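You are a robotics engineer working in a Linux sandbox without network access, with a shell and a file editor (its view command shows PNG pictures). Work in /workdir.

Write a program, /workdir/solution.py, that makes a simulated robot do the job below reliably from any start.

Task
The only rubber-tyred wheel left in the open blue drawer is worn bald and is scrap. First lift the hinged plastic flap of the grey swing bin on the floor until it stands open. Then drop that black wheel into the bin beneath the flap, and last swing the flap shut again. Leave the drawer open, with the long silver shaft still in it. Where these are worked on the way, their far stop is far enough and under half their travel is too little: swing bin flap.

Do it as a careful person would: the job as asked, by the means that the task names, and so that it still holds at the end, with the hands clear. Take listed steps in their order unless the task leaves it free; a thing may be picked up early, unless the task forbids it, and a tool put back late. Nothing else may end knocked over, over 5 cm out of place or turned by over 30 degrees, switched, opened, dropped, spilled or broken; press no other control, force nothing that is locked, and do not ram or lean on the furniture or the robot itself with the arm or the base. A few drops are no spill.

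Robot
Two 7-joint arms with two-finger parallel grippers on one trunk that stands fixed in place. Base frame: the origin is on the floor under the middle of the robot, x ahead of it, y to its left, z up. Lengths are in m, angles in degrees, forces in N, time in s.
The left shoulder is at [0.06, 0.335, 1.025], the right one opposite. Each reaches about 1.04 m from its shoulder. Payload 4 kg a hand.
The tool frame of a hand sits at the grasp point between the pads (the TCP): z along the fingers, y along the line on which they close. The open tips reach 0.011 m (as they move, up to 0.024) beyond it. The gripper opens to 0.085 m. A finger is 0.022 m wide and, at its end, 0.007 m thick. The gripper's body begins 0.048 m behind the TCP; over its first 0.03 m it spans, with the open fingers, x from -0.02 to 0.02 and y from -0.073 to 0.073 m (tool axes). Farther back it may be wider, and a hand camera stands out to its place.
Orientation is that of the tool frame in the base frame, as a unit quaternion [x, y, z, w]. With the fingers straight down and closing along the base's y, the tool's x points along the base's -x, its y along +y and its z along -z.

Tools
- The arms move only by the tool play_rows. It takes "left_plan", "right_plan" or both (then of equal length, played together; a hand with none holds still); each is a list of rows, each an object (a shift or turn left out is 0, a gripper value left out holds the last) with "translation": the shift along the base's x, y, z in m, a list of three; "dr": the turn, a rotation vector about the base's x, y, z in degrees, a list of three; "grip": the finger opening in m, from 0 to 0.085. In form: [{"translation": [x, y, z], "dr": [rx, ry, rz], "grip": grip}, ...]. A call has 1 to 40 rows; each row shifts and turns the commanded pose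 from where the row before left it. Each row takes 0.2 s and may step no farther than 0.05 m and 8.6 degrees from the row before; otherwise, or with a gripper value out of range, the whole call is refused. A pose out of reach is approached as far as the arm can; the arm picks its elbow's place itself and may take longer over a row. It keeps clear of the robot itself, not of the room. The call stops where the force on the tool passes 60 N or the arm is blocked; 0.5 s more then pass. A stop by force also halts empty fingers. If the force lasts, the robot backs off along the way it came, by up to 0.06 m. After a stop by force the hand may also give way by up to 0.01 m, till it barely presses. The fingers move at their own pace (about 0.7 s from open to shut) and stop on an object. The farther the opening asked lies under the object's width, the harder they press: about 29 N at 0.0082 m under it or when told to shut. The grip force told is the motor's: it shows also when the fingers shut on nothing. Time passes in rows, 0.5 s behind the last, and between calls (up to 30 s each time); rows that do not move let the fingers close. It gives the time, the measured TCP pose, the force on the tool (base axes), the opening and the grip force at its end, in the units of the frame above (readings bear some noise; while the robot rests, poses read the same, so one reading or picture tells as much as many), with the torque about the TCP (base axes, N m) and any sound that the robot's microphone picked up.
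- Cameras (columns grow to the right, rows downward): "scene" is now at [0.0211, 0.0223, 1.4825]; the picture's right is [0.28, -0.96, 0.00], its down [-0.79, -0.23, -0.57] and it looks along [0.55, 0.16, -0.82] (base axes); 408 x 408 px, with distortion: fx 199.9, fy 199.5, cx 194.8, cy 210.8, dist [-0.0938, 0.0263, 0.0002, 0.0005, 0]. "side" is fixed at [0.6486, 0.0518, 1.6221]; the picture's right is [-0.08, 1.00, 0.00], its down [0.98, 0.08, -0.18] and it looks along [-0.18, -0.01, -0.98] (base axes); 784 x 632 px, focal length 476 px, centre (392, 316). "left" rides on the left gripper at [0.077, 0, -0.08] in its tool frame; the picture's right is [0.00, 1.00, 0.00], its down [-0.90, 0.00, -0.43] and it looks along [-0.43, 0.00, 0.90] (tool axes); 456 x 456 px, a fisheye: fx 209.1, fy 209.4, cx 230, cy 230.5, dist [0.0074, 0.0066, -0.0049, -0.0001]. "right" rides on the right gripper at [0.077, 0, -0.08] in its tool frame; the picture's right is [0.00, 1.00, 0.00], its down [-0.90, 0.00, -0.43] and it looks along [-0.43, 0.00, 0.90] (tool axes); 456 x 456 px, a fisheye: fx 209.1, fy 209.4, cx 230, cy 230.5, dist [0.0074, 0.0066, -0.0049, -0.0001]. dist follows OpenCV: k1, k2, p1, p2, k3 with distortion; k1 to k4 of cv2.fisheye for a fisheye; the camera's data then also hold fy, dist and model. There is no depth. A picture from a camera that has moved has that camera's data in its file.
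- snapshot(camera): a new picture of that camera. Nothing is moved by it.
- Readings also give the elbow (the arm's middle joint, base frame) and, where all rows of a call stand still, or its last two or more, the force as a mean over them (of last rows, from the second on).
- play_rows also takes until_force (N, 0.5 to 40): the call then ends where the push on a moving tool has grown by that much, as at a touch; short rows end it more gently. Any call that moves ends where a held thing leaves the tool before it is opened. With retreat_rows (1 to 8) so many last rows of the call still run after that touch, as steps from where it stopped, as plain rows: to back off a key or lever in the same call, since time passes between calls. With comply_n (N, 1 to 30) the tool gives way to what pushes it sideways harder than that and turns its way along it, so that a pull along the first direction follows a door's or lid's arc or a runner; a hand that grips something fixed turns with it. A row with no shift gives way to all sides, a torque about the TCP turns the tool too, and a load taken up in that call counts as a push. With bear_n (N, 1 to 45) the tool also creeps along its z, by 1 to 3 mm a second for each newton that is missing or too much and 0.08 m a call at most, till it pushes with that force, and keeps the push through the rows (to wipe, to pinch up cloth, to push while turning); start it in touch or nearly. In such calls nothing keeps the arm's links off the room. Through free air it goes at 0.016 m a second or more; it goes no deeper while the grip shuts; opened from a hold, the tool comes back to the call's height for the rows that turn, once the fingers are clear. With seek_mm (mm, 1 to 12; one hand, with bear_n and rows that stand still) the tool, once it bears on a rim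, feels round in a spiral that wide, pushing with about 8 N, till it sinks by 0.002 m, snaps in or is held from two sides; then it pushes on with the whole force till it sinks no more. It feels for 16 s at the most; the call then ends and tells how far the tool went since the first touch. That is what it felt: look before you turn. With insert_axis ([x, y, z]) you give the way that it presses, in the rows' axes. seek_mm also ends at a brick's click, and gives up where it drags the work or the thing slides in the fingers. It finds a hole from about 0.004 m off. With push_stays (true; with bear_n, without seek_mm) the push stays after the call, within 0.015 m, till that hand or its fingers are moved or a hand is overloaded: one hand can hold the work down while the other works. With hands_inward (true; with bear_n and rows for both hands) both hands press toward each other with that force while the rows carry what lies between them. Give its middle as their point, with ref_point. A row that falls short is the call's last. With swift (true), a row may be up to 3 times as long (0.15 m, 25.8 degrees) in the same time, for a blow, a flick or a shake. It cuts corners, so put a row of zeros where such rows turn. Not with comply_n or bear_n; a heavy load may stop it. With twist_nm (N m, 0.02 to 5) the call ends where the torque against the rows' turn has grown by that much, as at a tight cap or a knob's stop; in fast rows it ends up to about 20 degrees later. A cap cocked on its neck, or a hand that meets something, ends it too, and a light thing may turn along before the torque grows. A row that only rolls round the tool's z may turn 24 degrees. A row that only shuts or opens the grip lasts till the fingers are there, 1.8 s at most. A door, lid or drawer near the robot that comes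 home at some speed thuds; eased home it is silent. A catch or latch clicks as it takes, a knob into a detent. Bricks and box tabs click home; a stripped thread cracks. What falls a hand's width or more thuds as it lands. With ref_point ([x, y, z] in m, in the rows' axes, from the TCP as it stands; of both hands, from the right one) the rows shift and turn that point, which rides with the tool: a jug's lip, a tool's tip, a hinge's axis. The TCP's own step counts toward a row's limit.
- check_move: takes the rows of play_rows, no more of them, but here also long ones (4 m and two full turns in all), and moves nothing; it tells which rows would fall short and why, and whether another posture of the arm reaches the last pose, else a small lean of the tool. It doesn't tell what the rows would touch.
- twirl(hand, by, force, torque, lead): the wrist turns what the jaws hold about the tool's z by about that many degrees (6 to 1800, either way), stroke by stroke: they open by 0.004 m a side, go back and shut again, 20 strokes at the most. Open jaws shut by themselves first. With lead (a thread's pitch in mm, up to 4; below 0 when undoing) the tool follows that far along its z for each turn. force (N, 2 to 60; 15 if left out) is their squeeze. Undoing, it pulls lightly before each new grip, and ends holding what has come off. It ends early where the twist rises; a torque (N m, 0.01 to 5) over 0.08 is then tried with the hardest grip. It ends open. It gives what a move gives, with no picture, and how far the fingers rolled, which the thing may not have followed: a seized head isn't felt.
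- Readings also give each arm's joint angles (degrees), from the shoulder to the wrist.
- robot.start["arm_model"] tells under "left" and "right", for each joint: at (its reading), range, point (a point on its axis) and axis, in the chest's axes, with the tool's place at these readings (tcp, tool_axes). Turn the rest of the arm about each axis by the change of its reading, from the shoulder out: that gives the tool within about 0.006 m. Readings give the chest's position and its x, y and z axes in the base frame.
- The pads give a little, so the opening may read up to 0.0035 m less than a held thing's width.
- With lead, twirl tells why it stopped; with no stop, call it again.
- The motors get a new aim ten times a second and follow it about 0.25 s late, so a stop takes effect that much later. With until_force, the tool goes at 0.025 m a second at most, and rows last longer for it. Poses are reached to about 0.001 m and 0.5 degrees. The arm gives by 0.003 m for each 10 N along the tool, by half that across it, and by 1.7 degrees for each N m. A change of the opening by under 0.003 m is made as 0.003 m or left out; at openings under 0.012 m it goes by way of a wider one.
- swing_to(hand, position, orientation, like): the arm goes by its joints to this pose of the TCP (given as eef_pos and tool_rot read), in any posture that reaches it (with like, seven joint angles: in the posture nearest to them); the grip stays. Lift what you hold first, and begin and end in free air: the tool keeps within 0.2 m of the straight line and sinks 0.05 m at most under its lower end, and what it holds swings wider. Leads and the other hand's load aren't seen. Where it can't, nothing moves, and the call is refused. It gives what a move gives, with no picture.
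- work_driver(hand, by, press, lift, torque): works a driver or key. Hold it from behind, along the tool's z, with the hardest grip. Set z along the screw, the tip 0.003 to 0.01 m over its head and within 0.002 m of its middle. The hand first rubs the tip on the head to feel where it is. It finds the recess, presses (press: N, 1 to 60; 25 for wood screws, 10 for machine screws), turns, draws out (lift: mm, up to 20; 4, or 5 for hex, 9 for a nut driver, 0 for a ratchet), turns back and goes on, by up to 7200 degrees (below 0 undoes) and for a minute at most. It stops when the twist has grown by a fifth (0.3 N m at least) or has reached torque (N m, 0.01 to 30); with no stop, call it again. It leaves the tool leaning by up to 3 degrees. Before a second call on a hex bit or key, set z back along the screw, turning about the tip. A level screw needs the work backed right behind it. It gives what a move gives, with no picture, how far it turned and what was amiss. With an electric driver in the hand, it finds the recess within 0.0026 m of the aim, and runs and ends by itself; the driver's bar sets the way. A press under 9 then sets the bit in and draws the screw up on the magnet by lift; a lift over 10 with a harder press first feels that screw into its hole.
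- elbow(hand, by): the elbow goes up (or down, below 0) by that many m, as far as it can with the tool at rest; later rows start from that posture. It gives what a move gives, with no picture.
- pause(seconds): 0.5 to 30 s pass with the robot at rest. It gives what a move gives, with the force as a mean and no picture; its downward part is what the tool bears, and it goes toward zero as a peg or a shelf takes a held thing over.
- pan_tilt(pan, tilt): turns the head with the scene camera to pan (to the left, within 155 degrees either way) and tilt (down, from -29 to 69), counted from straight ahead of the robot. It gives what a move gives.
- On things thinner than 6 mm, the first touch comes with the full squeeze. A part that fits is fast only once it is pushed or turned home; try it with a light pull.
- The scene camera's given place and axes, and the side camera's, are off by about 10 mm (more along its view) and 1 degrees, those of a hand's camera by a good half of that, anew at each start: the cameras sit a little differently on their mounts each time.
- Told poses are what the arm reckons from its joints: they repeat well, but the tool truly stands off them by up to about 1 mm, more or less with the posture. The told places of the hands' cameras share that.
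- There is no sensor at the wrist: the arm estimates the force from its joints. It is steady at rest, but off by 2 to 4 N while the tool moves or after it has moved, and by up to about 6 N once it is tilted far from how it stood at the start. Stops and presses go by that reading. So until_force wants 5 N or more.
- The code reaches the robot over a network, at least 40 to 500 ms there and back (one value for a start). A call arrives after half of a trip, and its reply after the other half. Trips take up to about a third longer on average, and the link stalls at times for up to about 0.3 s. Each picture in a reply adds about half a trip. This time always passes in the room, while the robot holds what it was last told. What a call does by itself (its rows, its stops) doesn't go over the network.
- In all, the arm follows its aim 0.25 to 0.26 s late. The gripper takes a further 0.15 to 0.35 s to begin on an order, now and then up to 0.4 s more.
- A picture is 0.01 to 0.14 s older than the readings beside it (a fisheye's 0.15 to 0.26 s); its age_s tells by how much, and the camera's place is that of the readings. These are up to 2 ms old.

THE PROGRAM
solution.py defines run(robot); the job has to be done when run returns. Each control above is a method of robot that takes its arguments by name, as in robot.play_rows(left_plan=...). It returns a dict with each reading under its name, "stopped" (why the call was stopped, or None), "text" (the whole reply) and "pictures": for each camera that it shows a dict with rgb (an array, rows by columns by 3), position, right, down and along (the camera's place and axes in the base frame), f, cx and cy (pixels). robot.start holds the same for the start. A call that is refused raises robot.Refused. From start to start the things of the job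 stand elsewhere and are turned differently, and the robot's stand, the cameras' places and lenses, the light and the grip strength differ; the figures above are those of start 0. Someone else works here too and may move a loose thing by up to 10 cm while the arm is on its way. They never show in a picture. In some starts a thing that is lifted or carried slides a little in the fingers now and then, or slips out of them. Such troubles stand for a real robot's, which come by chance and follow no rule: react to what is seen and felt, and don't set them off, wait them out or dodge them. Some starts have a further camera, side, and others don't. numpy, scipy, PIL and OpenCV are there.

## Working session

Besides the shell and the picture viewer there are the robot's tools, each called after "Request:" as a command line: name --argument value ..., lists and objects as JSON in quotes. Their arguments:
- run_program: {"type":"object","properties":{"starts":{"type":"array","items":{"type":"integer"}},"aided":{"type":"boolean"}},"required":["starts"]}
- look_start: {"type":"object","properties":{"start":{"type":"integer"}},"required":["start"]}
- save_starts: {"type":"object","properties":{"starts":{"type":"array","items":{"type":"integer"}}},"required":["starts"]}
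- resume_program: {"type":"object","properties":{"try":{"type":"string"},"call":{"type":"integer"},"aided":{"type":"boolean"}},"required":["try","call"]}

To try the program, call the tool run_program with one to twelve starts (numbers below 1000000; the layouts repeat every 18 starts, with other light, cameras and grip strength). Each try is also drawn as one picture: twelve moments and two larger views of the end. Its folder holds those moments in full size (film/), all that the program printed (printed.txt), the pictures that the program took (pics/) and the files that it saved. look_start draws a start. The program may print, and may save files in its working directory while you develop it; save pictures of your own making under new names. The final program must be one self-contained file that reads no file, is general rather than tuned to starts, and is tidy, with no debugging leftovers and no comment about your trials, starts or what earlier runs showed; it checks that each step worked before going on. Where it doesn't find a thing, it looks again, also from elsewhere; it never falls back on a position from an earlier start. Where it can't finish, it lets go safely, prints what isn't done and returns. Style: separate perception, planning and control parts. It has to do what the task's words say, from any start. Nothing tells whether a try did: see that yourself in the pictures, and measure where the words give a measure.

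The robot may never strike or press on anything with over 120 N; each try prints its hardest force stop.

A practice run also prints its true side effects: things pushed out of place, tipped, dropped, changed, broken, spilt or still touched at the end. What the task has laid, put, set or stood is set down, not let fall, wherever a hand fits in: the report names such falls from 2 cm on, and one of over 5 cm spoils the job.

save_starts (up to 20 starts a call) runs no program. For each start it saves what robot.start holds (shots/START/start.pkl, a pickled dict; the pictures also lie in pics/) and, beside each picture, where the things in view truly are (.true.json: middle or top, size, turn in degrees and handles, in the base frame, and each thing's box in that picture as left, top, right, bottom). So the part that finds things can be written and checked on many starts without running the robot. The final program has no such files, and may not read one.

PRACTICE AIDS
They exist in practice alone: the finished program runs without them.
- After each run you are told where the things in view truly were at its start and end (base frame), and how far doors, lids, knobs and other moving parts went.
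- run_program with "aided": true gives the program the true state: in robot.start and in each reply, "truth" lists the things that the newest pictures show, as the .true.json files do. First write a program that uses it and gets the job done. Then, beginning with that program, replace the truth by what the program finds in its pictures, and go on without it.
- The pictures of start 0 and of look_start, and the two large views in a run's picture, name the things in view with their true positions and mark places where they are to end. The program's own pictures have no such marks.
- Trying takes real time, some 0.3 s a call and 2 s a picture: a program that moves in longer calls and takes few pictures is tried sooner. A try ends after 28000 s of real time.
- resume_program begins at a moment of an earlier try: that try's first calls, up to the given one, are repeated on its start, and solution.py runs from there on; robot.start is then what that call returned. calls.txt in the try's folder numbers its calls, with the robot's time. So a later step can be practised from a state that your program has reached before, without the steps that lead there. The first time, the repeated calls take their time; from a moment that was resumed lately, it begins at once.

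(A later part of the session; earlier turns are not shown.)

```bash
cd /workdir; cat parts/3_planning.py
```

```text
# ======================================================================================================================
# Planning
# ======================================================================================================================

WRIST_BACK, WRIST_REACH = 0.31, 0.736           # from the TCP to the wrist; from the shoulder to the wrist, at the most
SWING_STEPS = 7                                 # poses along the flap's arc
NO_SPHERES = np.zeros((0, 4))


class Arm:
    """Kinematics of one arm, for whole arrays of postures at once."""

    def __init__(self, hand, readings):
        model, chest, chest_axes = readings["arm_model"][hand], readings["chest position"], readings["chest axes"]
        self.hand = hand
        self.zero = np.radians(model["at"])
        self.low, self.high = np.radians(model["range"]).T
        self.points = np.array(model["point"]) @ chest_axes + chest
        self.axes = unit(np.array(model["axis"]) @ chest_axes)
        self.tcp = np.array(model["tcp"]) @ chest_axes + chest
        self.tool = Rotation.from_matrix((np.array(model["tool_axes"]) @ chest_axes).T).as_matrix()
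        self.shoulder = self.points[1]

    def forward(self, q):
        """TCP, tool axes, and each joint's point and axis."""
        rot, shift, points, axes = np.eye(3), np.zeros(q.shape[:-1] + (3,)), [], []
        for i in range(7):
            points.append(shift + rot @ self.points[i])
            rot = rot @ turn(self.axes[i], q[..., i] - self.zero[i])
            axes.append(rot @ self.axes[i])
            shift = points[-1] - rot @ self.points[i]
        return shift + rot @ self.tcp, rot @ self.tool, np.stack(points, -2), np.stack(axes, -2)

    def solve(self, position, rot, q, rounds):
        """The postures near `q` that reach the poses, and by how much they miss them."""
        q = q.copy()
        for done in range(rounds + 1):
            tcp, tool, points, axes = self.forward(q)
            error = np.concatenate([position - tcp, 0.3 * rotation_between(tool, rot)], -1)
            if done == rounds:
                return q, np.linalg.norm(error, axis=-1)
            columns = np.concatenate([np.cross(axes, tcp[..., None, :] - points), 0.3 * axes], -1)
            normal = np.swapaxes(columns, -1, -2) @ columns + 2e-4 * np.eye(6)
            step = (columns @ np.linalg.solve(normal, error[..., None]))[..., 0]
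            q += step / np.maximum(abs(step).max(-1, keepdims=True) / 0.5, 1)
            q[..., 3] = np.maximum(q[..., 3], 5 * DEG)

    def postures(self, position, rot):
        """For each pose, six postures with the elbow up: three places of the elbow, and the wrist bent either way."""
        toward = position - WRIST_BACK * rot[..., 2] - self.shoulder
        swivel = np.radians([-30, 0, 30])
        seeds = np.tile(np.radians([0, 60, 0, 70, 0, 30, 0]), (len(position), 3, 1))
        seeds[..., 0] = np.arctan2(toward[:, 1], toward[:, 0])[:, None] * self.axes[0, 2] + 0.8 * swivel
        seeds[..., 2] = swivel
        roll = np.swapaxes(self.forward(seeds)[1], -1, -2) @ rot[:, None]
        seeds[..., 6] = np.arctan2(roll[..., 1, 0], roll[..., 0, 0]) * np.sign(self.axes[6] @ self.tool[:, 2])
        q, _ = self.solve(position[:, None], rot[:, None], seeds, 14)
        q = np.concatenate([q, q * [1, 1, 1, 1, 1, -1, 1] + [0, 0, 0, 0, np.pi, 0, np.pi]], 1)
        return (q + np.pi) % (2 * np.pi) - np.pi

    def resting_posture(self):
        """Drawn in and turned to its own side, with the fingers down: out of the other arm's way."""
        return np.radians([50 * np.sign(self.shoulder[1]) * self.axes[0, 2], 5, 0, 100, 0, 75, 0])

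    def link_spheres(self, q):
        """Centres and radii of spheres along the upper arm and the forearm."""
        points = self.forward(q)[2]
        shoulder, elbow, wrist = (points[..., i, None, :] for i in (1, 3, 5))
        steps = np.linspace(0, 1, 6)[1:, None]
        centres = np.concatenate([shoulder + steps * (elbow - shoulder), elbow + steps * (wrist - elbow)], -2)
        return centres[..., 1:, :], np.array([0.055, 0.055, 0.06, 0.07, 0.055, 0.05, 0.05, 0.052, 0.06])

    def spheres(self, q, hand):
        """Centres and radii of spheres over the whole arm with its hand."""
        centres, radii = self.link_spheres(q)
        return np.concatenate([centres, placed_spheres(*self.forward(q)[:2], hand)], -2), np.r_[radii, hand[:, 3]]


def body_distance(points):
    """Distance from the robot's crossbar, column, head and shoulders, and from the floor."""
    folded = vectors(points[..., 0], abs(points[..., 1]), points[..., 2])
    boxes = [([-0.1, 0, 0.66], [0.155, 0.48, 0.745]), ([-0.12, 0, 0], [0.09, 0.09, 0.7]),
             ([-0.16, 0, 0.7], [0.06, 0.09, 1.58]), ([0.01, 0.28, 0.7], [0.11, 0.38, 0.96])]
    return np.minimum.reduce([box_distance(folded, low, high) for low, high in boxes] + [points[..., 2]])


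def sphere_distance(points, spheres):
    return (np.linalg.norm(points[..., None, :] - spheres[:, :3], axis=-1) - spheres[:, 3]).min(-1, initial=9)


@dataclass
class Scene:
    """What an arm has to keep clear of. `clutter` and `other_arm` are spheres (x, y, z, radius)."""
    drawer: Drawer
    bin: Bin
    clutter: np.ndarray
    other_arm: np.ndarray

    def distance(self, points, flap_angle=None, without=None):
        """Distances from small things that the hand works close to, and from everything else."""
        close, other = np.full((2,) + points.shape[:-1], 9.0)
        low = points[..., 2] < Drawer.TOP
        close[low] = sphere_distance(points[low], self.clutter)
        if self.bin:
            close = np.minimum(close, self.bin.distance(points, flap_angle, without))
        if self.drawer:
            other = self.drawer.distance(points, without)
        return close, np.minimum.reduce([other, body_distance(points), sphere_distance(points, self.other_arm) - 0.02])


@dataclass
class Strokes:
    """Candidate tool paths of equal length: positions (n, k, 3), axes (n, k, 3, 3) and a cost of their own (n).

    The fingers are not checked against the part that they are meant to touch. Where the stroke moves the flap,
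    `flap` is its angle at each of the k poses.
    """
    position: np.ndarray
    rot: np.ndarray
    cost: np.ndarray
    opening: float = FULL_OPENING
    touches: str = None
    flap: np.ndarray = None
    held: np.ndarray = None


@dataclass
class Plan:
    """One tool path that a hand can follow, with the posture that it begins in and the family that it came from."""
    hand: str
    position: np.ndarray
    rot: np.ndarray
    posture: np.ndarray
    cost: float
    strokes: Strokes

    def carried(self, before, after):
        """The same path on a thing that has moved a little."""
        return replace(self, position=after.to_base(before.to_own(self.position)),
                       rot=after.axes @ before.axes.T @ self.rot)


def cheapest(plans):
    return min(filter(None, plans), key=lambda plan: plan.cost, default=None)


def shortfall(value, wanted):
    """A cost that is 0 where `value` is as large as wanted, and endless where under a fifth of that is left."""
    missing = np.clip(1 - value / wanted, 0, None)
    return np.where(missing > 0.8, np.inf, 4 * missing ** 2)


def hand_cost(scene, strokes, chosen):
    """The cost of how near the hand comes to things."""
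    spheres = hand_spheres(strokes.opening, strokes.held)
    centres = placed_spheres(strokes.position[chosen], strokes.rot[chosen], spheres)
    flap = None if strokes.flap is None else strokes.flap[:, None]
    split = FINGER_SPHERES if strokes.touches else 0
    close, other = (d - spheres[split:, 3] for d in scene.distance(centres[:, :, split:], flap))
    close, other = close.min((1, 2)), other.min((1, 2))
    if split:
        fingers = [d - spheres[:split, 3] for d in scene.distance(centres[:, :, :split], flap, strokes.touches)]
        close = np.minimum(close, fingers[0].min((1, 2)) * (4 if strokes.touches == "tab" else 1.5))
        other = np.minimum(other, fingers[1].min((1, 2)) * 2)
    return shortfall(close, 0.012) + shortfall(other, 0.024)


def arm_cost(arm, scene, position, rot, q):
    """Follows each tool path from its first posture `q`; the cost counts reach, joint ends, nearness and effort."""
    path, misses = [], []
    for k in range(position.shape[1]):
        q, miss = arm.solve(position[:, k], rot[:, k], q, 5)
        path.append(q)
        misses.append(miss)
    path = np.stack(path, 1)
    centres, radii = arm.link_spheres(path)
    room = (np.minimum(*scene.distance(centres)) - radii).min((1, 2))
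    to_end = np.minimum(path - arm.low, arm.high - path).min(1)
    swing = abs(np.diff(path, axis=1)).max((1, 2), initial=0)
    cost = (np.where(np.max(misses, 0) < 0.002, 0, np.inf) + shortfall(room, 0.05)
            + shortfall(to_end.min(1), 20 * DEG) + shortfall(to_end[:, 3] - 10 * DEG, 35 * DEG)
            + shortfall(70 * DEG - swing, 45 * DEG) + 0.1 * path[:, 0, 2] ** 2)
    return cost, path[:, 0]


def best_plan(arm, scene, strokes, posture_now, tries=120):
    """The cheapest stroke of a family that the arm can follow, or None."""
    wrist = np.linalg.norm(strokes.position - WRIST_BACK * strokes.rot[..., 2] - arm.shoulder, axis=-1).max(1)
    cost = strokes.cost + shortfall(WRIST_REACH - wrist, 0.015) + shortfall(WRIST_REACH + 0.034 - wrist, 0.08)
    chosen = np.flatnonzero(np.isfinite(cost))
    for first in range(0, len(chosen), 150):
        cost[chosen[first:first + 150]] += hand_cost(scene, strokes, chosen[first:first + 150])
    chosen = np.argsort(cost)[:min(tries, np.isfinite(cost).sum())]
    if not len(chosen):
        return None
    q = arm.postures(strokes.position[chosen, 0], strokes.rot[chosen, 0])
    chosen = np.repeat(chosen, q.shape[1])
    extra, q = arm_cost(arm, scene, strokes.position[chosen], strokes.rot[chosen], q.reshape(-1, 7))
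    total = cost[chosen] + extra + 0.04 * abs(q - posture_now).sum(1)
    best = np.argmin(total)
    if np.isfinite(total[best]):
        return Plan(arm.hand, strokes.position[chosen[best]], strokes.rot[chosen[best]], q[best], total[best], strokes)
    return None


def tip_depth(rot, normal, half_thickness=0.0):
    """How far the fingertip's outermost corner stands out toward -normal, from the tip's middle."""
    return abs(apply(np.swapaxes(rot, -1, -2), normal)) @ [PAD_HALF_WIDTH, half_thickness, PAD_HALF_WIDTH]


def leaning_frames(heading, lean, roll):
    """Tool axes with the wrist leaning toward `heading`; at roll 0 the jaws are level and the camera is on top."""
    back = vectors(np.sin(lean) * np.cos(heading), np.sin(lean) * np.sin(heading), np.cos(lean))
    return tool_frame(-back, vectors(-np.sin(heading), np.cos(heading), 0)) @ turn(UP, roll)


def flap_strokes(bin_, goal, middle, rot, away, cost, opening, touches):
    """Strokes from fingertip poses that are given on the shut flap and ride with it to the angle `goal`.

    Before and after them come a pose that stands off by `away`, and one that is farther back along the fingers.
    """
    order = np.r_[0, 0, :SWING_STEPS, -1, -1]
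    angles = np.linspace(bin_.angle, goal, SWING_STEPS)[order]
    position, rot = (middle - rot[..., 2] * tip_middle(opening))[:, order], rot[:, order]
    position[:, [0, 1, -2, -1]] += away
    position[:, [0, -1]] -= 0.05 * rot[..., 2][:, [0, -1]]
    return Strokes(bin_.to_base(Bin.swung(position, angles)), bin_.axes @ turn(EX, -angles) @ rot,
                   cost, opening, touches, angles)


def pinch_strokes(bin_, goal):
    """Lifts the flap with the tab pinched by its two ends, so that it can turn between the pads as on an axle."""
    tab, held = Bin.TAB, 0.013
    lean, slip, side = grid(degrees(-75, 30, 7.5), np.linspace(-0.5, 1, 10) * (goal - bin_.angle), (-1, 1))
    lean = lean[:, None] + slip[:, None] * np.linspace(0, 1, SWING_STEPS)
    rot = tool_frame(np.sin(lean)[..., None] * tab.face - np.cos(lean)[..., None] * tab.out, side[:, None, None] * EX)
    beyond = (tip_depth(rot[:, 0], tab.out) + 0.005 - held)[:, None] * tab.out
    middle = tab.root + held * tab.out + apply(rot, apply(np.swapaxes(rot[:, 0], -1, -2), beyond)[:, None])
    middle -= rot[..., 2] * (tip_reach(2 * tab.half_length) - tip_reach(FULL_OPENING))
    return flap_strokes(bin_, goal, middle, rot, 0, 0.3 * slip ** 2 + 0.3 * lean[:, 0] ** 2, FULL_OPENING, "tab")


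def rise_to_touch(middle, rot, way, points):
    """How far the shut fingertips can move along `way` till they meet one of the points."""
    own, own_way, rises = (points - middle[..., None, :]) @ rot, (way @ rot)[..., None, :] + 1e-9, []
    for low, high in SHUT_TIP_BOXES:
        near, far = np.sort([(own - low) / own_way, (own - high) / own_way], axis=0)
        rises.append(np.where(near.max(-1) < far.min(-1), near.max(-1), 1).min(-1))
    return np.minimum(*rises)


def hook_strokes(bin_, goal, ledge=Bin.TAB):
    """Lifts the flap with the shut fingertips under a ledge of it, at its middle or from either end."""
    heading, lean, roll, follow, end = grid(degrees(0, 345, 15), degrees(15, 85, 10), degrees(0, 270, 90),
                                            (0, 0.5, 1), (-1, 0, 1))
    angles = np.linspace(bin_.angle, goal, SWING_STEPS)
    rot = (turn(EX, angles - follow[:, None] * (angles - bin_.angle))
           @ (bin_.axes.T @ leaning_frames(heading, lean, roll))[:, None])
    back = -rot[..., 2]
    usable = (((back @ ledge.face).max(1) < np.where(end * back[:, 0, 0] > 0.5, 0.55, 0.2))
              & ((back @ ledge.out).min(1) > -0.3))
    rot, along = rot[usable], (end[usable] * (ledge.half_length - 0.01))[:, None, None]
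    middle = ledge.root + along * EX + (tip_depth(rot, ledge.out, PAD_THICKNESS) + 0.004)[..., None] * ledge.out
    rises = []
    for shrink in (0, 0.004):
        x, out = grid(np.linspace(-0.03, 0.03, 7), (0.005, 0.01, ledge.width - shrink))
        x = np.clip(along + x, shrink - ledge.half_length, ledge.half_length - shrink)
        underside = ledge.root + x[..., None] * EX + out[:, None] * ledge.out - ledge.half_thickness * ledge.face
        rises.append(rise_to_touch(middle, rot, ledge.face, underside))
    glancing = np.max(rises[1] - rises[0], 1) / 0.004
    cost = 0.7 + 2 * glancing ** 2 + np.where((glancing < 0.8) & (abs(rises[0]).max(1) < 0.022), 0, np.inf)
    middle += rises[0][..., None] * ledge.face
    return flap_strokes(bin_, goal, middle, rot, -0.008 * ledge.face, cost, 0.0, ledge.part)


def lip_strokes(bin_, goal):
    return hook_strokes(bin_, goal, Bin.LIP)


def push_strokes(bin_, goal):
    """Pushes the raised half of the flap down with the shut fingertips."""
    heading, lean, roll, along = grid(degrees(0, 340, 20), np.radians([10, 25, 40, 55, 65, 78]), degrees(0, 270, 90),
                                      (-0.105, -0.075, 0, 0.075, 0.105))
    spot = np.where(along == 0, -0.058, -0.072)
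    height, slope = Bin.flap_profile(spot)
    normal = unit(vectors(0, -slope, 1))[:, None]
    rot = (turn(EX, np.linspace(bin_.angle, goal, SWING_STEPS))
           @ (bin_.axes.T @ leaning_frames(heading, lean, roll))[:, None])
    middle = vectors(along, spot, height)[:, None] + normal * tip_depth(rot, normal, PAD_THICKNESS)[..., None]
    squareness = np.sum(-rot[..., 2] * normal, -1).min(1)
    cost = np.where(squareness > 0.15, (1 - squareness) ** 2 + 2 * abs(along), np.inf)
    return flap_strokes(bin_, goal, middle, rot, 0.012 * normal, cost, 0.0, "flap")


def floor_strokes(grasp, rot, cost):
    """Ways down to a pose on the drawer's floor and up again."""
    above = grasp + 0.045 * (UP - rot[..., 2])
    position = np.stack([above, grasp + 0.02 * UP, grasp, grasp + 0.02 * UP, above], 1)
    return Strokes(position, np.repeat(rot[:, None], 5, 1), cost, FULL_OPENING, "floor")


def pick_strokes(wheel):
    """Takes the wheel with the pads on its tread."""
    heading, lean, roll = grid(degrees(0, 350, 10), degrees(0, 60, 7.5), (0, np.pi))
    rot = leaning_frames(heading, lean, roll)
    middle = wheel.centre + (tip_depth(rot, UP) + 0.004 - Wheel.WIDTH / 2)[:, None] * UP + 0.004 * rot[..., 2] * [1, 1, 0]
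    return floor_strokes(middle - rot[..., 2] * tip_middle(2 * Wheel.RADIUS), rot, 0.6 * lean ** 2)


def lay_strokes(spot, held, rot_when_flat):
    """Lays the wheel down flat on a spot, with the hand turned any way about the upright."""
    rot = turn(UP, degrees(0, 350, 10)) @ rot_when_flat
    return floor_strokes(spot.centre - rot @ held, rot, np.zeros(len(rot)))


def drop_strokes(bin_, held):
    """Holds the wheel in the bin's mouth, beside the raised flap, and draws the open hand out again."""
    heading, lean, roll, along, height = grid(degrees(0, 345, 15), np.radians([0, 15, 30, 45, 55, 65]),
                                              (0, np.pi), (-0.06, 0, 0.06), (0.42, 0.45, 0.48, 0.51))
    rot = leaning_frames(heading, lean, roll)
    release = bin_.to_base(vectors(along, Bin.SLOT_MIDDLE, height)) - rot @ held
    above = release + (0.57 - height)[:, None] * UP - 0.02 * rot[..., 2]
    position = np.stack([above, (above + release) / 2, release], 1)
    return Strokes(position, np.repeat(rot[:, None], 3, 1), 6 * (height - 0.42) + 2 * abs(along), held=held)


def look_strokes(sample, scene, marks, distance, avoid, held):
    """Poses from which the camera of the view `sample` sees the `marks`, and that are not near the eyes in `avoid`."""
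    heading, tilt, farther = grid(degrees(0, 330, 30), degrees(4, 64, 12), (1, 1.2))
    toward = leaning_frames(heading, tilt, 0)
    eye = marks.mean(0) - (distance * farther)[:, None] * toward[..., 2]
    in_line = np.array([in_sight(place, marks, scene.drawer, scene.bin) for place in eye])
    seen_before = sum(np.exp(-np.sum((eye - place) ** 2, 1) / 0.1 ** 2) for place in avoid)
    tool, tool_rot = sample.tool
    camera = toward[:, None] @ turn(UP, degrees(0, 315, 45)) @ turn(EX, -14 * DEG)
    rot = camera @ sample.axes.T @ tool_rot
    position = eye[:, None] - rot @ ((sample.position - tool) @ tool_rot)
    shown = in_line[:, None] & sample.shows((marks - position[..., None, :]) @ rot @ tool_rot.T + tool)
    cost = 6 * (1 - shown.mean(-1)) + (1.2 * tilt ** 2 + farther - 1 + 3 * seen_before)[:, None]
    return Strokes(position.reshape(-1, 1, 3), rot.reshape(-1, 1, 3, 3), cost.ravel(), held=held)


class Route:
    """Finds a way through the arm's joint space on which every part of it keeps a margin.

    Near either end, where the hand may be close to its work, a part only has to gain room as it moves away.
    """

    def __init__(self, arm, scene, hand, start, goal, margin):
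        self.arm, self.scene, self.hand, self.start, self.goal, self.margin = arm, scene, hand, start, goal, margin
        self.end_centres, self.end_room = self._room(np.stack([start, goal]))

    def _room(self, q):
        centres, radii = self.arm.spheres(q, self.hand)
        room = np.minimum(*self.scene.distance(centres))
        upper_arm = np.linalg.norm(centres[:, 9:, None] - centres[:, None, :3], axis=-1).min(-1) - 0.06
        room[:, 9:] = np.minimum(room[:, 9:], upper_arm)
        return centres, room - radii

    def is_free(self, first, last):
        centres, room = self._room(np.linspace(first, last, 2 + int(np.linalg.norm(last - first) / (2.5 * DEG))))
        gone = np.linalg.norm(centres[:, None] - self.end_centres, axis=-1)
        return np.all(room >= np.minimum(self.margin, (self.end_room - 0.003 + 0.2 * gone).min(1)))

    def _sample(self, rng, spread):
        q = self.start + rng.random() * (self.goal - self.start) + spread * rng.normal(size=7)
        q[1] -= spread * rng.random()
        return np.clip(q, self.arm.low + 5 * DEG, self.arm.high - 5 * DEG)

    def _shortened(self, path, rng):
        for _ in range(25 * (len(path) > 2)):
            i, j = np.sort(rng.choice(len(path) - 1, 2, replace=False))
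            first, last = (path[k] + rng.random() * (path[k + 1] - path[k]) for k in (i, j))
            if self.is_free(first, last):
                path = path[:i + 1] + [first, last] + path[j + 1:]
        kept = [0]
        while kept[-1] < len(path) - 1:
            ahead = range(len(path) - 1, kept[-1] + 1, -1)
            kept.append(next((j for j in ahead if self.is_free(path[kept[-1]], path[j])), kept[-1] + 1))
        return [path[i] for i in kept]

    def find(self, rng, rounds=400):
        """Postures from the start to the goal with free straight lines between them, or None. Grows two trees."""
        if self.is_free(self.start, self.goal):
            return [self.start, self.goal]
        trees = [[[self.start]], [[self.goal]]]
        for done in range(rounds):
            grown, other = trees[done % 2], trees[1 - done % 2]
            sample = self._sample(rng, (12 + 0.1 * done) * DEG)
            branch = min(grown, key=lambda path: np.linalg.norm(path[-1] - sample))
            step = sample - branch[-1]
            q = branch[-1] + step * min(1, rng.uniform(8, 40) * DEG / np.linalg.norm(step))
            if self.is_free(branch[-1], q):
                grown.append(branch + [q])
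                meeting = min(other, key=lambda path: np.linalg.norm(path[-1] - q))
                if self.is_free(q, meeting[-1]):
                    path = grown[-1] + meeting[::-1]
                    return self._shortened(path[::-1] if done % 2 else path, rng)
        return None
```

```bash
cd /workdir; cat parts/4_control.py parts/5_job.py; cat debug_tail.py; cat build.sh dbuild.sh
```

```text
# ======================================================================================================================
# Control
# ======================================================================================================================

class Body:
    """The robot's arms, hands and cameras, with the newest readings. Moves return whether they ran to their end."""
    ROWS_PER_CALL, ROW_TURN, HOP = 40, 5 * DEG, 50 * DEG

    def __init__(self, robot):
        self.robot, self.readings = robot, dict(robot.start)
        self.arms = {hand: Arm(hand, robot.start) for hand in HANDS}

    def _call(self, tool, **arguments):
        reply = getattr(self.robot, tool)(**arguments)
        self.readings.update(reply)
        return not reply.get("stopped")

    def pose(self, hand):
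        return (np.array(self.readings[f"{hand}_eef_pos"]),
                Rotation.from_quat(self.readings[f"{hand}_tool_rot"]).as_matrix())

    def posture(self, hand):
        return np.radians(self.readings[f"{hand}_joint angles"])

    def opening(self, hand):
        return float(np.clip(self.readings[f"{hand}_opening"], 0, FULL_OPENING))

    def wait(self, seconds):
        self._call("pause", seconds=seconds)

    def picture(self, camera):
        """A picture that is sure to be from after the last move."""
        self.wait(0.5)
        return self.robot.snapshot(camera=camera)["pictures"][camera]

    def turn_head(self, pan_degrees, tilt_degrees):
        self._call("pan_tilt", pan=pan_degrees, tilt=tilt_degrees)

    def grip(self, hand, opening):
        if abs(self.opening(hand) - opening) > 0.002:
            self._call("play_rows", **{f"{hand}_plan": [{"grip": opening}]})

    def follow(self, hand, positions, rots, step=0.015, touch=None):
        """Takes the tool through the poses in straight lines. With `touch`, it stops at a push of so many newtons."""
        (position, rot), rows = self.pose(hand), []
        for next_position, next_rot in zip(positions, rots):
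            shift, turning = next_position - position, rotation_between(rot, next_rot)
            count = int(np.ceil(max(np.linalg.norm(shift) / step, np.linalg.norm(turning) / self.ROW_TURN, 0.1)))
            rows += [{"translation": (shift / count).tolist(), "dr": np.degrees(turning / count).tolist()}] * count
            position, rot = next_position, next_rot
        guard = {} if touch is None else {"until_force": touch}
        return all(self._call("play_rows", **{f"{hand}_plan": rows[first:first + self.ROWS_PER_CALL]}, **guard)
                   for first in range(0, len(rows), self.ROWS_PER_CALL))

    def back_off(self, hand, distance=0.05):
        """Draws the hand straight back along its fingers."""
        position, rot = self.pose(hand)
        self.follow(hand, [position - distance * rot[:, 2]], [rot], 0.01, touch=20)

    def swing(self, hand, path):
        """Takes the arm along a path of postures, in hops that are short enough to keep to it."""
        for first, last in zip(path, path[1:]):
            hops = int(np.ceil(abs(last - first).max() / self.HOP))
            for start, end in pairwise(np.linspace(first, last, hops + 1)):
                if not self._hop(hand, start, end):
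                    return False
        return True

    def _hop(self, hand, start, end):
        position, rot = self.arms[hand].forward(end)[:2]
        try:
            return self._call("swing_to", hand=hand, position=position.tolist(), like=np.degrees(end).tolist(),
                              orientation=Rotation.from_matrix(rot).as_quat().tolist())
        except self.robot.Refused:
            middle = (start + end) / 2
            return (abs(end - start).max() > self.HOP / 4
                    and self._hop(hand, start, middle) and self._hop(hand, middle, end))


# ======================================================================================================================
# The job
# ======================================================================================================================

def other(hand):
    return HANDS[1 - HANDS.index(hand)]


class Job:
    """Looks, plans and moves in turn, and checks each step in a new picture or by the fingers' opening."""
    WIDE_OPEN, OPEN_ENOUGH, SHUT = 59 * DEG, 54 * DEG, 1.5 * DEG
    TAB_GRIP, WHEEL_GRIP = 0.067, 0.055
    FLAP_ANGLES = degrees(0, 60, 10)

    def __init__(self, robot):
        self.body, self.belief = Body(robot), Belief.blank()
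        self.clutter = NO_SPHERES
        self.held = dict.fromkeys(HANDS)            # where a hand holds the wheel's centre, in its tool frame
        self.rot_when_flat = None                   # the tool's axes when it took the wheel
        self.samples = {}                           # one view of each hand's camera, to plan looks with
        self.rng = np.random.default_rng(0)

    # Moving --------------------------------------------------------------------------------------------------------

    def scene(self, hand, other_rests=True):
        arm = self.body.arms[other(hand)]
        posture = arm.resting_posture() if other_rests else self.body.posture(arm.hand)
        other_arm = np.column_stack(arm.spheres(posture, hand_spheres(FULL_OPENING)[FINGER_SPHERES::2]))
        return Scene(self.belief["drawer"], self.belief["bin"], self.clutter, other_arm)

    def plan(self, hand, strokes):
        return best_plan(self.body.arms[hand], self.scene(hand), strokes, self.body.posture(hand))

    def travel(self, hand, goal):
        """Takes the arm to a posture through free air. Ends early, with False, where it loses the wheel."""
        spheres = hand_spheres(self.body.opening(hand), self.held[hand])
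        for margin in (0.05, 0.04, 0.03, 0.02):
            if abs(self.body.posture(hand) - goal).max() < 1 * DEG:
                return True
            route = Route(self.body.arms[hand], self.scene(hand, False), spheres, self.body.posture(hand), goal, margin)
            path = route.find(self.rng)
            arrived = path is not None and self.body.swing(hand, path)
            if self.has_lost_wheel(hand):
                return False
            if arrived:
                return True
        raise Failure(f"the {hand} arm finds no free way")

    def rest(self, hand):
        self.travel(hand, self.body.arms[hand].resting_posture())

    def approach(self, plan):
        """Takes the hand to the start of a plan, with the other arm out of the way and the fingers set."""
        hand, opening = plan.hand, plan.strokes.opening
        self.rest(other(hand))
        if self.held[hand] is not None:
            return self.travel(hand, plan.posture)
        self.body.grip(hand, min(opening, self.body.opening(hand)))
        self.travel(hand, plan.posture)
        self.body.grip(hand, opening)
        return True

    def has_lost_wheel(self, hand):
        """Whether the fingers have just closed on nothing where the wheel was."""
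        if self.held[hand] is None or self.body.opening(hand) > self.WHEEL_GRIP + 0.004:
            return False
        print("The wheel slipped out of the fingers.")
        self.held[hand] = None
        return True

    # Looking -------------------------------------------------------------------------------------------------------

    def view(self, camera, picture=None):
        """A view from a camera. A hand's camera is calibrated by the first picture that shows its open fingers well."""
        picture = self.body.picture(camera) if picture is None else picture
        if camera not in HANDS:
            return View(camera, picture)
        tool, opening = self.body.pose(camera), self.body.opening(camera)
        spheres = hand_spheres(opening, self.held[camera])
        if camera not in self.belief.known and opening > FULL_OPENING - 0.001:
            calibrated = self.belief.calibrated(View(camera, picture, self.belief.mount(camera), tool))
            self.belief = best_fit([calibrated], 0.65) or self.belief
        view = View(camera, picture, self.belief.mount(camera), tool, spheres)
        self.samples.setdefault(camera, view)
        return view

    def overviews(self, first):
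        """Sets of views of the room: the `first`, then ever new ones from the head and from the raised hands."""
        yield first
        for pan, hand in ((0, "left"), (40, "left"), (-40, "right")):
            self.rest(hand)
            self.rest(other(hand))
            self.body.turn_head(pan, 55)
            views = [self.view("scene")]
            self.travel(hand, self.body.arms[hand].resting_posture() * [abs(pan) / 100, 1, 1, 1, 1, 1, 1])
            yield views + [self.view(hand)]

    def looks(self, marks, distance, count, hands=HANDS):
        """Views of the marks, each from a new place. A hand that holds the wheel does the looking itself."""
        eyes = []
        for _ in range(count):
            free = [hand for hand in HANDS if self.held[hand] is not None] or hands
            plan = cheapest(self.plan(hand, look_strokes(self.samples[hand], self.scene(hand), marks, distance, eyes,
                                                         self.held[hand])) for hand in free)
            if plan is None:
                return
            self.approach(plan)
            view = self.view(plan.hand)
            eyes.append(view.position)
            yield view

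    def drawer_looks(self, count):
        drawer = self.belief["drawer"]
        floor = vectors(*grid(np.linspace(0.06, 0.26, 4), np.linspace(-0.21, 0.21, 5)), Drawer.FLOOR + 0.015)
        front = vectors(0.01, np.linspace(-0.26, 0.26, 5), Drawer.TOP + 0.002)
        return self.looks(drawer.to_base(np.vstack([floor, front])), 0.36, count)

    def bin_looks(self, count):
        bin_ = self.belief["bin"]
        marks = [bin_edges(bin_).points[::4], tab_points(bin_), tab_points(bin_.half_turned())]
        return self.looks(np.vstack(marks), 0.36, count)

    def find_drawer(self, first_views):
        for views in self.overviews(first_views):
            for guess in search_drawer(views)[:1]:
                self.belief = self.belief.assuming("drawer", astuple(guess), 0.03)
                for view in self.drawer_looks(2):
                    if fit := locate_drawer(self.belief, view):
                        self.belief = fit
                        return
        raise Failure("the open drawer is not to be seen")

    def find_bin(self, first_views):
        """Finds the shut bin, and then the side of its flap that has the tab."""
        for views in self.overviews(first_views):
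            for guess in search_bin([view.without(self.belief["drawer"]) for view in views], apart=0.15)[:2]:
                self.belief = self.belief.assuming("bin", astuple(guess), 0.03)
                signals = []
                for view in self.bin_looks(4):
                    if fit := locate_bin(self.belief, view, [0.0]):
                        self.belief, bin_ = fit, fit["bin"]
                        signals.append([tab_signal(view, side, fit["drawer"]) for side in (bin_, bin_.half_turned())])
                        if (side := tab_side(signals)) is not None:
                            self.belief = fit.assuming("bin", astuple((bin_, bin_.half_turned())[side]), 0.002)
                            return
        raise Failure("the bin and the tab of its flap are not to be seen")

    def inspect_bin(self, expected):
        """Finds where the bin stands now and how far its flap is up."""
        self.belief = self.belief.assuming("bin", astuple(replace(self.belief["bin"], angle=expected)), 0.01)
        for view in self.bin_looks(4):
            if fit := locate_bin(self.belief, view, [expected, *self.FLAP_ANGLES]):
                self.belief = fit
                return
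        raise Failure("the bin is not to be seen any more")

    def spot_wheel(self, view):
        """Takes the wheel's place and the things around it from a view, if that shows the wheel."""
        fit = locate_wheel(self.belief, view)
        if fit:
            self.belief, self.clutter = fit, find_clutter(view, fit["drawer"], fit["wheel"])
        return fit is not None

    def find_wheel(self):
        for view in self.drawer_looks(3):
            self.belief = locate_drawer(self.belief, view) or self.belief
            if self.spot_wheel(view):
                return
        raise Failure("the wheel is not to be seen in the drawer")

    def settle_on_bin(self, plan, blind):
        """From the start of a plan: the plan put right by a close look, or None if the bin is not where it was."""
        before, fit = self.belief["bin"], follow_bin(self.belief, self.view(plan.hand))
        if fit is None:
            return plan if blind else None
        self.belief = fit
        return plan.carried(before, fit["bin"]) if fit["bin"].is_near(before, 0.01) else None

    # The flap ------------------------------------------------------------------------------------------------------

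    def plan_swing(self, goal, families):
        """The cheapest stroke to the goal or, where the drawer leaves no room for one, to a stage on the way."""
        bin_, best = self.belief["bin"], None
        way = goal - bin_.angle
        for share, surcharge in ((1, 0), (0.7, 1.5), (0.5, 2), (0.4, 2.5), (0.25, 3.5)):
            for family in families:
                if (best is None or best.cost > surcharge + 1.2) and (share == 1 or share * abs(way) > 10 * DEG):
                    strokes = family(bin_, bin_.angle + share * way)
                    strokes.cost = strokes.cost + surcharge
                    best = cheapest([best] + [self.plan(hand, strokes) for hand in HANDS])
        return best

    def swing_flap(self, plan):
        """Runs a stroke from its first pose. Returns whether the fingers got hold of the flap and went all the way."""
        body, hand, pinch = self.body, plan.hand, plan.strokes.opening > 0
        reached = body.follow(hand, plan.position[:3], plan.rot[:3], 0.005, touch=9)
        if reached and pinch:
            body.grip(hand, self.TAB_GRIP)
            reached = body.opening(hand) > self.TAB_GRIP + 0.003
        done = reached and body.follow(hand, plan.position[3:-2], plan.rot[3:-2], 0.005, touch=14)
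        body.grip(hand, plan.strokes.opening)
        if not (done and body.follow(hand, plan.position[-2:], plan.rot[-2:], 0.008)):
            body.back_off(hand)
        return done

    def move_flap(self, goal, families, is_there, attempts):
        """Swings the flap toward `goal` till a look shows that it `is_there`. Returns whether it is."""
        blind = False
        for _ in range(attempts):
            before = self.belief["bin"]
            plan = None if is_there(before.angle) else self.plan_swing(goal, families)
            if plan is None:
                break
            self.approach(plan)
            plan = self.settle_on_bin(plan, blind)
            swung = plan is not None and self.swing_flap(plan)
            self.inspect_bin(np.clip(plan.strokes.flap[-1], 0, Bin.TRAVEL) if swung else before.angle)
            blind = plan is None and self.belief["bin"].is_near(before)
        return is_there(self.belief["bin"].angle)

    def open_flap(self):
        families = (pinch_strokes, hook_strokes, lip_strokes)
        self.move_flap(Bin.TRAVEL + 2 * DEG, families, lambda angle: angle > self.WIDE_OPEN, 6)
        if self.belief["bin"].angle < self.OPEN_ENOUGH:
            raise Failure("the flap does not stand open")

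    def shut_flap(self):
        if not self.move_flap(-2.5 * DEG, (push_strokes,), lambda angle: angle < self.SHUT, 6):
            raise Failure("the flap does not shut")

    # The wheel -----------------------------------------------------------------------------------------------------

    def plan_pick(self):
        """The pick with the cheapest way to the bin; a hand that can't reach the bin pays for the other one's help."""
        wheel, plans = self.belief["wheel"], []
        for hand in HANDS:
            if pick := self.plan(hand, pick_strokes(wheel)):
                drop = self.plan(hand, drop_strokes(self.belief["bin"], (wheel.centre - pick.position[2]) @ pick.rot[2]))
                plans.append(replace(pick, cost=pick.cost + min(drop.cost if drop else np.inf, self.RELAY_COST)))
        if not plans:
            raise Failure("no hand can reach the wheel")
        return cheapest(plans)

    RELAY_COST = 4.0

    def pick_wheel(self):
        """Takes the wheel out of the drawer. Returns the hand that holds it, or None."""
        self.find_wheel()
        for _ in range(3):
            before, plan = self.belief["wheel"], self.plan_pick()
            self.approach(plan)
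            if not self.spot_wheel(self.view(plan.hand)):
                return None
            shift = self.belief["wheel"].centre - before.centre
            if np.linalg.norm(shift) < 0.006:
                return self.take_wheel(replace(plan, position=plan.position + shift))
        return None

    def take_wheel(self, plan):
        body, hand = self.body, plan.hand
        if body.follow(hand, plan.position[:3], plan.rot[:3], 0.005, touch=8):
            body.grip(hand, self.WHEEL_GRIP)
            if abs(body.opening(hand) - 2 * Wheel.RADIUS) < 0.006:
                self.held[hand] = (self.belief["wheel"].centre - plan.position[2]) @ plan.rot[2]
                self.rot_when_flat = plan.rot[2]
            else:
                body.grip(hand, FULL_OPENING)
        body.follow(hand, plan.position[3:], plan.rot[3:], 0.01)
        self.has_lost_wheel(hand)
        return None if self.held[hand] is None else hand

    def lay_wheel(self, hand):
        """Sets the wheel down on a free spot in the drawer; if it can, on one where the other hand can take it."""
        spots = [Wheel(*self.belief["drawer"].to_base([x, y, 0])[:2])
                 for x, y in product((0.13, 0.18), np.linspace(-0.17, 0.17, 6))]
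        plans = []
        for spot in spots:
            if sphere_distance(spot.centre, self.clutter) > Wheel.RADIUS + 0.015:
                if plan := self.plan(hand, lay_strokes(spot, self.held[hand], self.rot_when_flat)):
                    onward = self.plan(other(hand), pick_strokes(spot))
                    plans.append(replace(plan, cost=plan.cost + (onward.cost if onward else 20)))
        plan = cheapest(plans)
        if plan is None:
            raise Failure("there is no spot to set the wheel down on")
        if self.approach(plan):
            self.body.follow(hand, plan.position[:3], plan.rot[:3], 0.005, touch=7)
            self.held[hand] = None
            self.body.grip(hand, FULL_OPENING)
            self.body.follow(hand, plan.position[3:], plan.rot[3:], 0.01)

    def drop_wheel(self, hand):
        """Lets the wheel fall into the bin. Returns whether it did; if not, the hand is empty all the same."""
        body, blind = self.body, False
        for _ in range(3):
            before = self.belief["bin"]
            plan = self.plan(hand, drop_strokes(before, self.held[hand]))
            if plan is None or plan.cost > self.RELAY_COST + 1 or before.angle < self.OPEN_ENOUGH:
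                break
            if not self.approach(plan):
                return False
            plan = self.settle_on_bin(plan, blind)
            if plan is not None:
                lowered = body.follow(hand, plan.position, plan.rot, 0.01, touch=8)
                if lowered and not self.has_lost_wheel(hand):
                    self.held[hand] = None
                    body.grip(hand, FULL_OPENING)
                    body.wait(1.0)
                self.has_lost_wheel(hand)
                body.follow(hand, plan.position[:1], plan.rot[:1], 0.015)
                if self.held[hand] is None:
                    return True
            self.inspect_bin(before.angle)
            if self.held[hand] is None:
                return False
            blind = plan is None and self.belief["bin"].is_near(before)
        self.lay_wheel(hand)
        return False

    def bin_wheel(self):
        for _ in range(8):
            hand = self.pick_wheel()
            if hand is not None and self.drop_wheel(hand):
                self.inspect_bin(self.belief["bin"].angle)
                return
            if self.belief["bin"].angle < self.OPEN_ENOUGH:
                self.open_flap()
        raise Failure("the wheel does not get into the bin")

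    # Beginning and end ---------------------------------------------------------------------------------------------

    def get_bearings(self):
        pictures = self.body.readings["pictures"]
        views = [self.view(camera, pictures.get(camera)) for camera in ("scene",) + HANDS]
        self.find_drawer(views)
        self.find_bin(views)

    def clear_hands(self):
        """Sets down what a hand still holds, and takes both arms away."""
        for hand in sorted(HANDS, key=lambda hand: self.held[hand] is None):
            if self.held[hand] is not None:
                self.lay_wheel(hand)
            self.rest(hand)


def run(robot):
    job = Job(robot)
    steps = [("find the drawer and the bin", job.get_bearings), ("lift the flap open", job.open_flap),
             ("drop the wheel into the bin", job.bin_wheel), ("swing the flap shut", job.shut_flap)]
    for done, (name, step) in enumerate(steps):
        try:
            step()
            print(f"Done: {name}.")
        except (Failure, robot.Refused) as reason:
            print(f"Stopped, as {reason}. Not done: {'; '.join(name for name, _ in steps[done:])}.")
            break
    try:
        job.clear_hands()
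    except (Failure, robot.Refused) as reason:
        print(f"The arms stay where they are, as {reason}.")


# ---- debugging (not part of the final program)
import pickle as _pk, time as _time, traceback as _tb
np.set_printoptions(precision=3, suppress=True, linewidth=200)
_LOG = []
_T = {}
def _fmt(x):
    if x is None: return 'None'
    if isinstance(x, Bin): return f'Bin({x.x:.4f},{x.y:.4f},{np.degrees(x.yaw):.1f},a={np.degrees(x.angle):.1f})'
    if isinstance(x, Drawer): return f'Drawer({x.x:.4f},{x.y:.4f},{np.degrees(x.yaw):.1f},{x.pulled_out:.3f})'
    if isinstance(x, Wheel): return f'Wheel{np.array(astuple(x))}'
    if isinstance(x, Plan): return f'Plan({x.hand},{x.strokes.touches},op={x.strokes.opening},cost={x.cost:.2f},p={x.position[0]},lean={np.degrees(np.arccos(-x.rot[0][2,2])):.0f},q={np.degrees(x.posture).round()},goal={None if x.strokes.flap is None else np.degrees(x.strokes.flap[-1]).round()})'
    return str(x)
def _err(b, name):
    try:
        if name == 'bin' and 'swing bin flap' in _T:
            f = _T['swing bin flap']; x = b['bin']; dy = (np.degrees(x.yaw - np.arctan2(f['axis'][1], f['axis'][0])) + 180) % 360 - 180
            return f" ERR {(x.x-f['pivot'][0])*1000:.1f} {(x.y-f['pivot'][1])*1000:.1f} yaw {dy:.1f} true angle {f['now']}"
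        if name == 'wheel' and 'bald wheel' in _T:
            return f" ERR {(b['wheel'].centre-_T['bald wheel']['centre'])*1000}"
    except Exception as e: return str(e)
    return ''
def _note_truth(reply):
    t = reply.get('truth')
    if t:
        t = t['things'] if isinstance(t, dict) else t
        _T.update({x['name']: x for x in t})
def _wrap_fn(name, thing):
    f = globals()[name]
    def g(belief, view, *a):
        t = _time.process_time(); r = f(belief, view, *a)
        _LOG[-1].setdefault('calls', []).append((name, belief.mean, belief.covariance, belief.known, a))
        print(f'  {name}[{len(_LOG)-1}]', 'None' if r is None else f'{_fmt(r[thing])} {r.met}/{r.seen}{_err(r, thing)}', f'{_time.process_time()-t:.1f}s')
        return r
    globals()[name] = g
for _n, _t in (('locate_drawer', 'drawer'), ('locate_bin', 'bin'), ('follow_bin', 'bin'), ('locate_wheel', 'wheel')): _wrap_fn(_n, _t)
_ts = tab_side
def tab_side(signals):
    r = _ts(signals); print('  tab signals', [[None if v is None else round(float(v), 4) for v in p] for p in signals], r); return r
_fc = find_clutter
def find_clutter(view, drawer, wheel):
    r = _fc(view, drawer, wheel); print('  clutter', len(r), (r.min(0)[:2], r.max(0)[:2]) if len(r) else '', _T.get('shaft', {}).get('centre')); return r
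_view = Job.view
def _v(self, camera, picture=None):
    if picture is None:
        self.body.wait(0.5); reply = self.body.robot.snapshot(camera=camera); _note_truth(reply); picture = reply['pictures'][camera]
    else: _note_truth(self.body.robot.start)
    v = _view(self, camera, picture)
    _LOG.append(dict(name=camera, picture=picture, mount=v.mount, tool=v.tool, opening=self.body.opening(camera) if camera in HANDS else None, held=self.held.get(camera), truth=dict(_T)))
    return v
Job.view = _v
_ap = Job.approach
def _a(self, plan):
    print(f"t={self.body.readings['t']} cpu={_time.process_time():.0f} approach", _fmt(plan)); r = _ap(self, plan)
    p, R = self.body.pose(plan.hand); e = np.linalg.norm(p - plan.position[0]); dq = np.degrees(abs(self.body.posture(plan.hand) - plan.posture).max())
    if e > .004 or dq > 3: print(f'  OFF by {e:.4f} m, {dq:.1f} deg')
    return r
Job.approach = _a
_c = Body._call
def _call(self, tool, **k):
    try: r = _c(self, tool, **k)
    except self.robot.Refused as e:
        print('  REFUSED', tool, e); raise
    o = self.readings; txt = o['text']
    if tool == 'play_rows':
        h = 'left' if 'left_plan' in k else 'right'
        print(f"    rows {h} n={len(k[h+'_plan'])} {k[h+'_plan'][0].get('grip','')} open={o[h+'_opening']} F={o[h+'_wrist_force']} p={o[h+'_eef_pos']}")
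    if not r: print('  STOPPED', tool, o['stopped'])
    for line in txt.split('\n'):
        if any(w in line.lower() for w in ('reach', 'sound', 'heard', 'thud', 'click')): print('    TEXT', tool, line[:300])
    return r
Body._call = _call
_sw = Body.swing
def _swing(self, hand, path):
    if len(path) > 2: print('    path', hand, len(path), 'len', round(float(np.degrees(sum(abs(b - a).max() for a, b in zip(path, path[1:]))))))
    return _sw(self, hand, path)
Body.swing = _swing
_run = run
def run(robot):
    try: _run(robot)
    except Exception: _tb.print_exc(); print(_tb.format_exc())
    finally: _pk.dump(_LOG, open('log.pkl', 'wb'))
#!/bin/sh
cd /workdir; cat parts/[0-9]_*.py > ${1:-solution.py}
#!/bin/sh
cd /workdir; ./build.sh lib.py; cat lib.py debug_tail.py > solution.py; python -c "import solution"
```

```bash
cd /workdir; ls runs runs/006_start0; cat runs/006_start0/printed.txt | cut -c1-260
```

```text
runs:
002_start0
003_start0
004_start0
005_start7
006_start0

runs/006_start0:
calls.txt
film
film.png
log.pkl
pics
printed.txt
solution.py
t=0.0 cpu=2 approach Plan(right,None,op=0.085,cost=0.12,p=[ 0.704 -0.208  0.979],lean=12,q=[ 5. 44. -5. 55. -3. 71. 52.],goal=None)
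  locate_drawer[3] Drawer(0.5924,-0.1446,-0.2,0.278) 93/106 0.2s
t=18.3 cpu=4 approach Plan(left,None,op=0.085,cost=0.16,p=[0.497 0.485 0.714],lean=9,q=[-30.  51.  -8.  99.  -2.  35. 101.],goal=None)
  locate_bin[4] Bin(0.4912,0.4448,20.2,a=-0.3) 144/154 ERR 0.2 -2.2 yaw -0.2 true angle 0.0 0.3s
  tab signals [[0.0618, 0.0113]] 0
Done: find the drawer and the bin.
t=33.8 cpu=5 approach Plan(left,tab,op=0.085,cost=0.25,p=[0.531 0.338 0.51 ],lean=16,q=[18. 79. 16. 85. -5. 25. 61.],goal=64.0)
  follow_bin[5] Bin(0.4912,0.4462,20.4,a=-0.2) 47/52 ERR 0.2 -0.8 yaw -0.0 true angle 0.0 0.1s
    rows left n=13  open=0.0851 F=[0.4, 0.5, 1.0] p=[0.5265, 0.3532, 0.4614]
    rows left n=1 0.067 open=0.0748 F=[1.4, -0.4, 1.6] p=[0.5267, 0.353, 0.4614]
    rows left n=24  open=0.0748 F=[2.2, 0.9, -7.2] p=[0.5132, 0.3863, 0.562]
    rows left n=1 0.085 open=0.0851 F=[0.9, 1.3, 1.5] p=[0.5139, 0.3842, 0.5613]
    rows left n=8  open=0.0851 F=[1.8, 1.5, 0.0] p=[0.4994, 0.423, 0.6009]
t=56.0 cpu=6 approach Plan(left,None,op=0.085,cost=2.40,p=[0.456 0.54  0.699],lean=25,q=[-60.  60. -27.  97.   0.  37.  87.],goal=None)
  locate_bin[6] Bin(0.4933,0.4424,20.0,a=59.4) 93/104 ERR 2.3 -3.6 yaw 0.1 true angle -62.0 2.5s
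Done: lift the flap open.
t=61.6 cpu=9 approach Plan(right,None,op=0.085,cost=0.11,p=[ 0.649 -0.152  0.976],lean=15,q=[20. 35.  3. 73.  2. 58. -4.],goal=None)
  locate_drawer[7] Drawer(0.5929,-0.1435,-0.2,0.278) 92/108 0.3s
  locate_wheel[7] Wheel[ 0.778 -0.177] 41/60 ERR [-1.018  0.594  0.5  ] 0.1s
  clutter 50 (array([ 0.678, -0.045]), array([ 0.798, -0.04 ])) None
t=78.2 cpu=12 approach Plan(left,floor,op=0.085,cost=0.90,p=[ 0.753 -0.156  0.789],lean=45,q=[30. 65. -7. 63. -1.  7. 10.],goal=None)
    path left 3 len 85
  OFF by 0.0005 m, 3.7 deg
  locate_wheel[8] Wheel[ 0.78 -0.18] 49/60 ERR [ 0.68  -2.127  0.5  ] 0.1s
  clutter 0  None
    rows left n=20  open=0.0851 F=[1.2, 1.5, 0.8] p=[0.7786, -0.18, 0.7129]
    rows left n=1 0.055 open=0.07 F=[1.7, 2.1, 1.4] p=[0.7788, -0.1797, 0.7131]
    rows left n=9  open=0.07 F=[1.6, 2.8, -3.0] p=[0.7539, -0.1599, 0.7889]
t=105.0 cpu=14 approach Plan(left,None,op=0.085,cost=0.33,p=[0.476 0.513 0.595],lean=15,q=[-34.  68.  -5.  90. -11.  34. -34.],goal=None)
    path left 4 len 75
  follow_bin[9] Bin(0.4937,0.4463,19.9,a=61.8) 61/69 ERR 2.7 0.3 yaw 0.0 true angle -62.0 0.1s
    rows left n=19  open=0.07 F=[-0.1, -0.7, -0.3] p=[0.4744, 0.5123, 0.4254]
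    rows left n=1 0.085 open=0.0851 F=[-0.2, -1.2, 0.4] p=[0.4745, 0.5124, 0.4257]
    TEXT play_rows heard: thud
    rows left n=12  open=0.0851 F=[0.9, -1.0, -0.2] p=[0.4755, 0.5168, 0.5952]
t=129.4 cpu=16 approach Plan(left,None,op=0.085,cost=2.39,p=[0.507 0.439 0.728],lean=5,q=[-17.  47.  -1. 103.  -8.  31. -67.],goal=None)
  locate_bin[10] Bin(0.4937,0.4464,20.0,a=60.0) 89/104 ERR 2.7 0.4 yaw 0.1 true angle -61.9 3.2s
Done: drop the wheel into the bin.
t=135.7 cpu=23 approach Plan(left,flap,op=0.0,cost=0.07,p=[0.514 0.415 0.615],lean=10,q=[ -6.  64.   3.  91.   3.  33. -65.],goal=-2.0)
    rows left n=1 0.0 open=0.0 F=[-0.3, 0.1, 0.9] p=[0.5073, 0.4388, 0.7284]
  follow_bin[11] Bin(0.4935,0.4454,19.5,a=61.8) 72/91 ERR 2.5 -0.6 yaw -0.4 true angle -61.9 0.1s
    rows left n=15  open=0.0 F=[0.3, 0.3, 2.0] p=[0.5074, 0.4126, 0.5546]
    rows left n=18  open=0.0 F=[-0.2, 0.1, 0.7] p=[0.5179, 0.3816, 0.4938]
    TEXT play_rows heard: thud
    rows left n=9  open=0.0 F=[-0.1, 0.4, -0.3] p=[0.5285, 0.3709, 0.5525]
t=159.2 cpu=24 approach Plan(left,None,op=0.085,cost=0.07,p=[0.526 0.4   0.714],lean=9,q=[   1.   51.    8.   97.    3.   36. -104.],goal=None)
    rows left n=1 0.085 open=0.0851 F=[0.2, 1.0, 0.2] p=[0.5257, 0.4004, 0.7144]
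  locate_bin[12] Bin(0.4919,0.4502,18.7,a=-0.3) 134/154 ERR 0.9 4.2 yaw -1.2 true angle 1.6 3.3s
Done: swing the flap shut.
```

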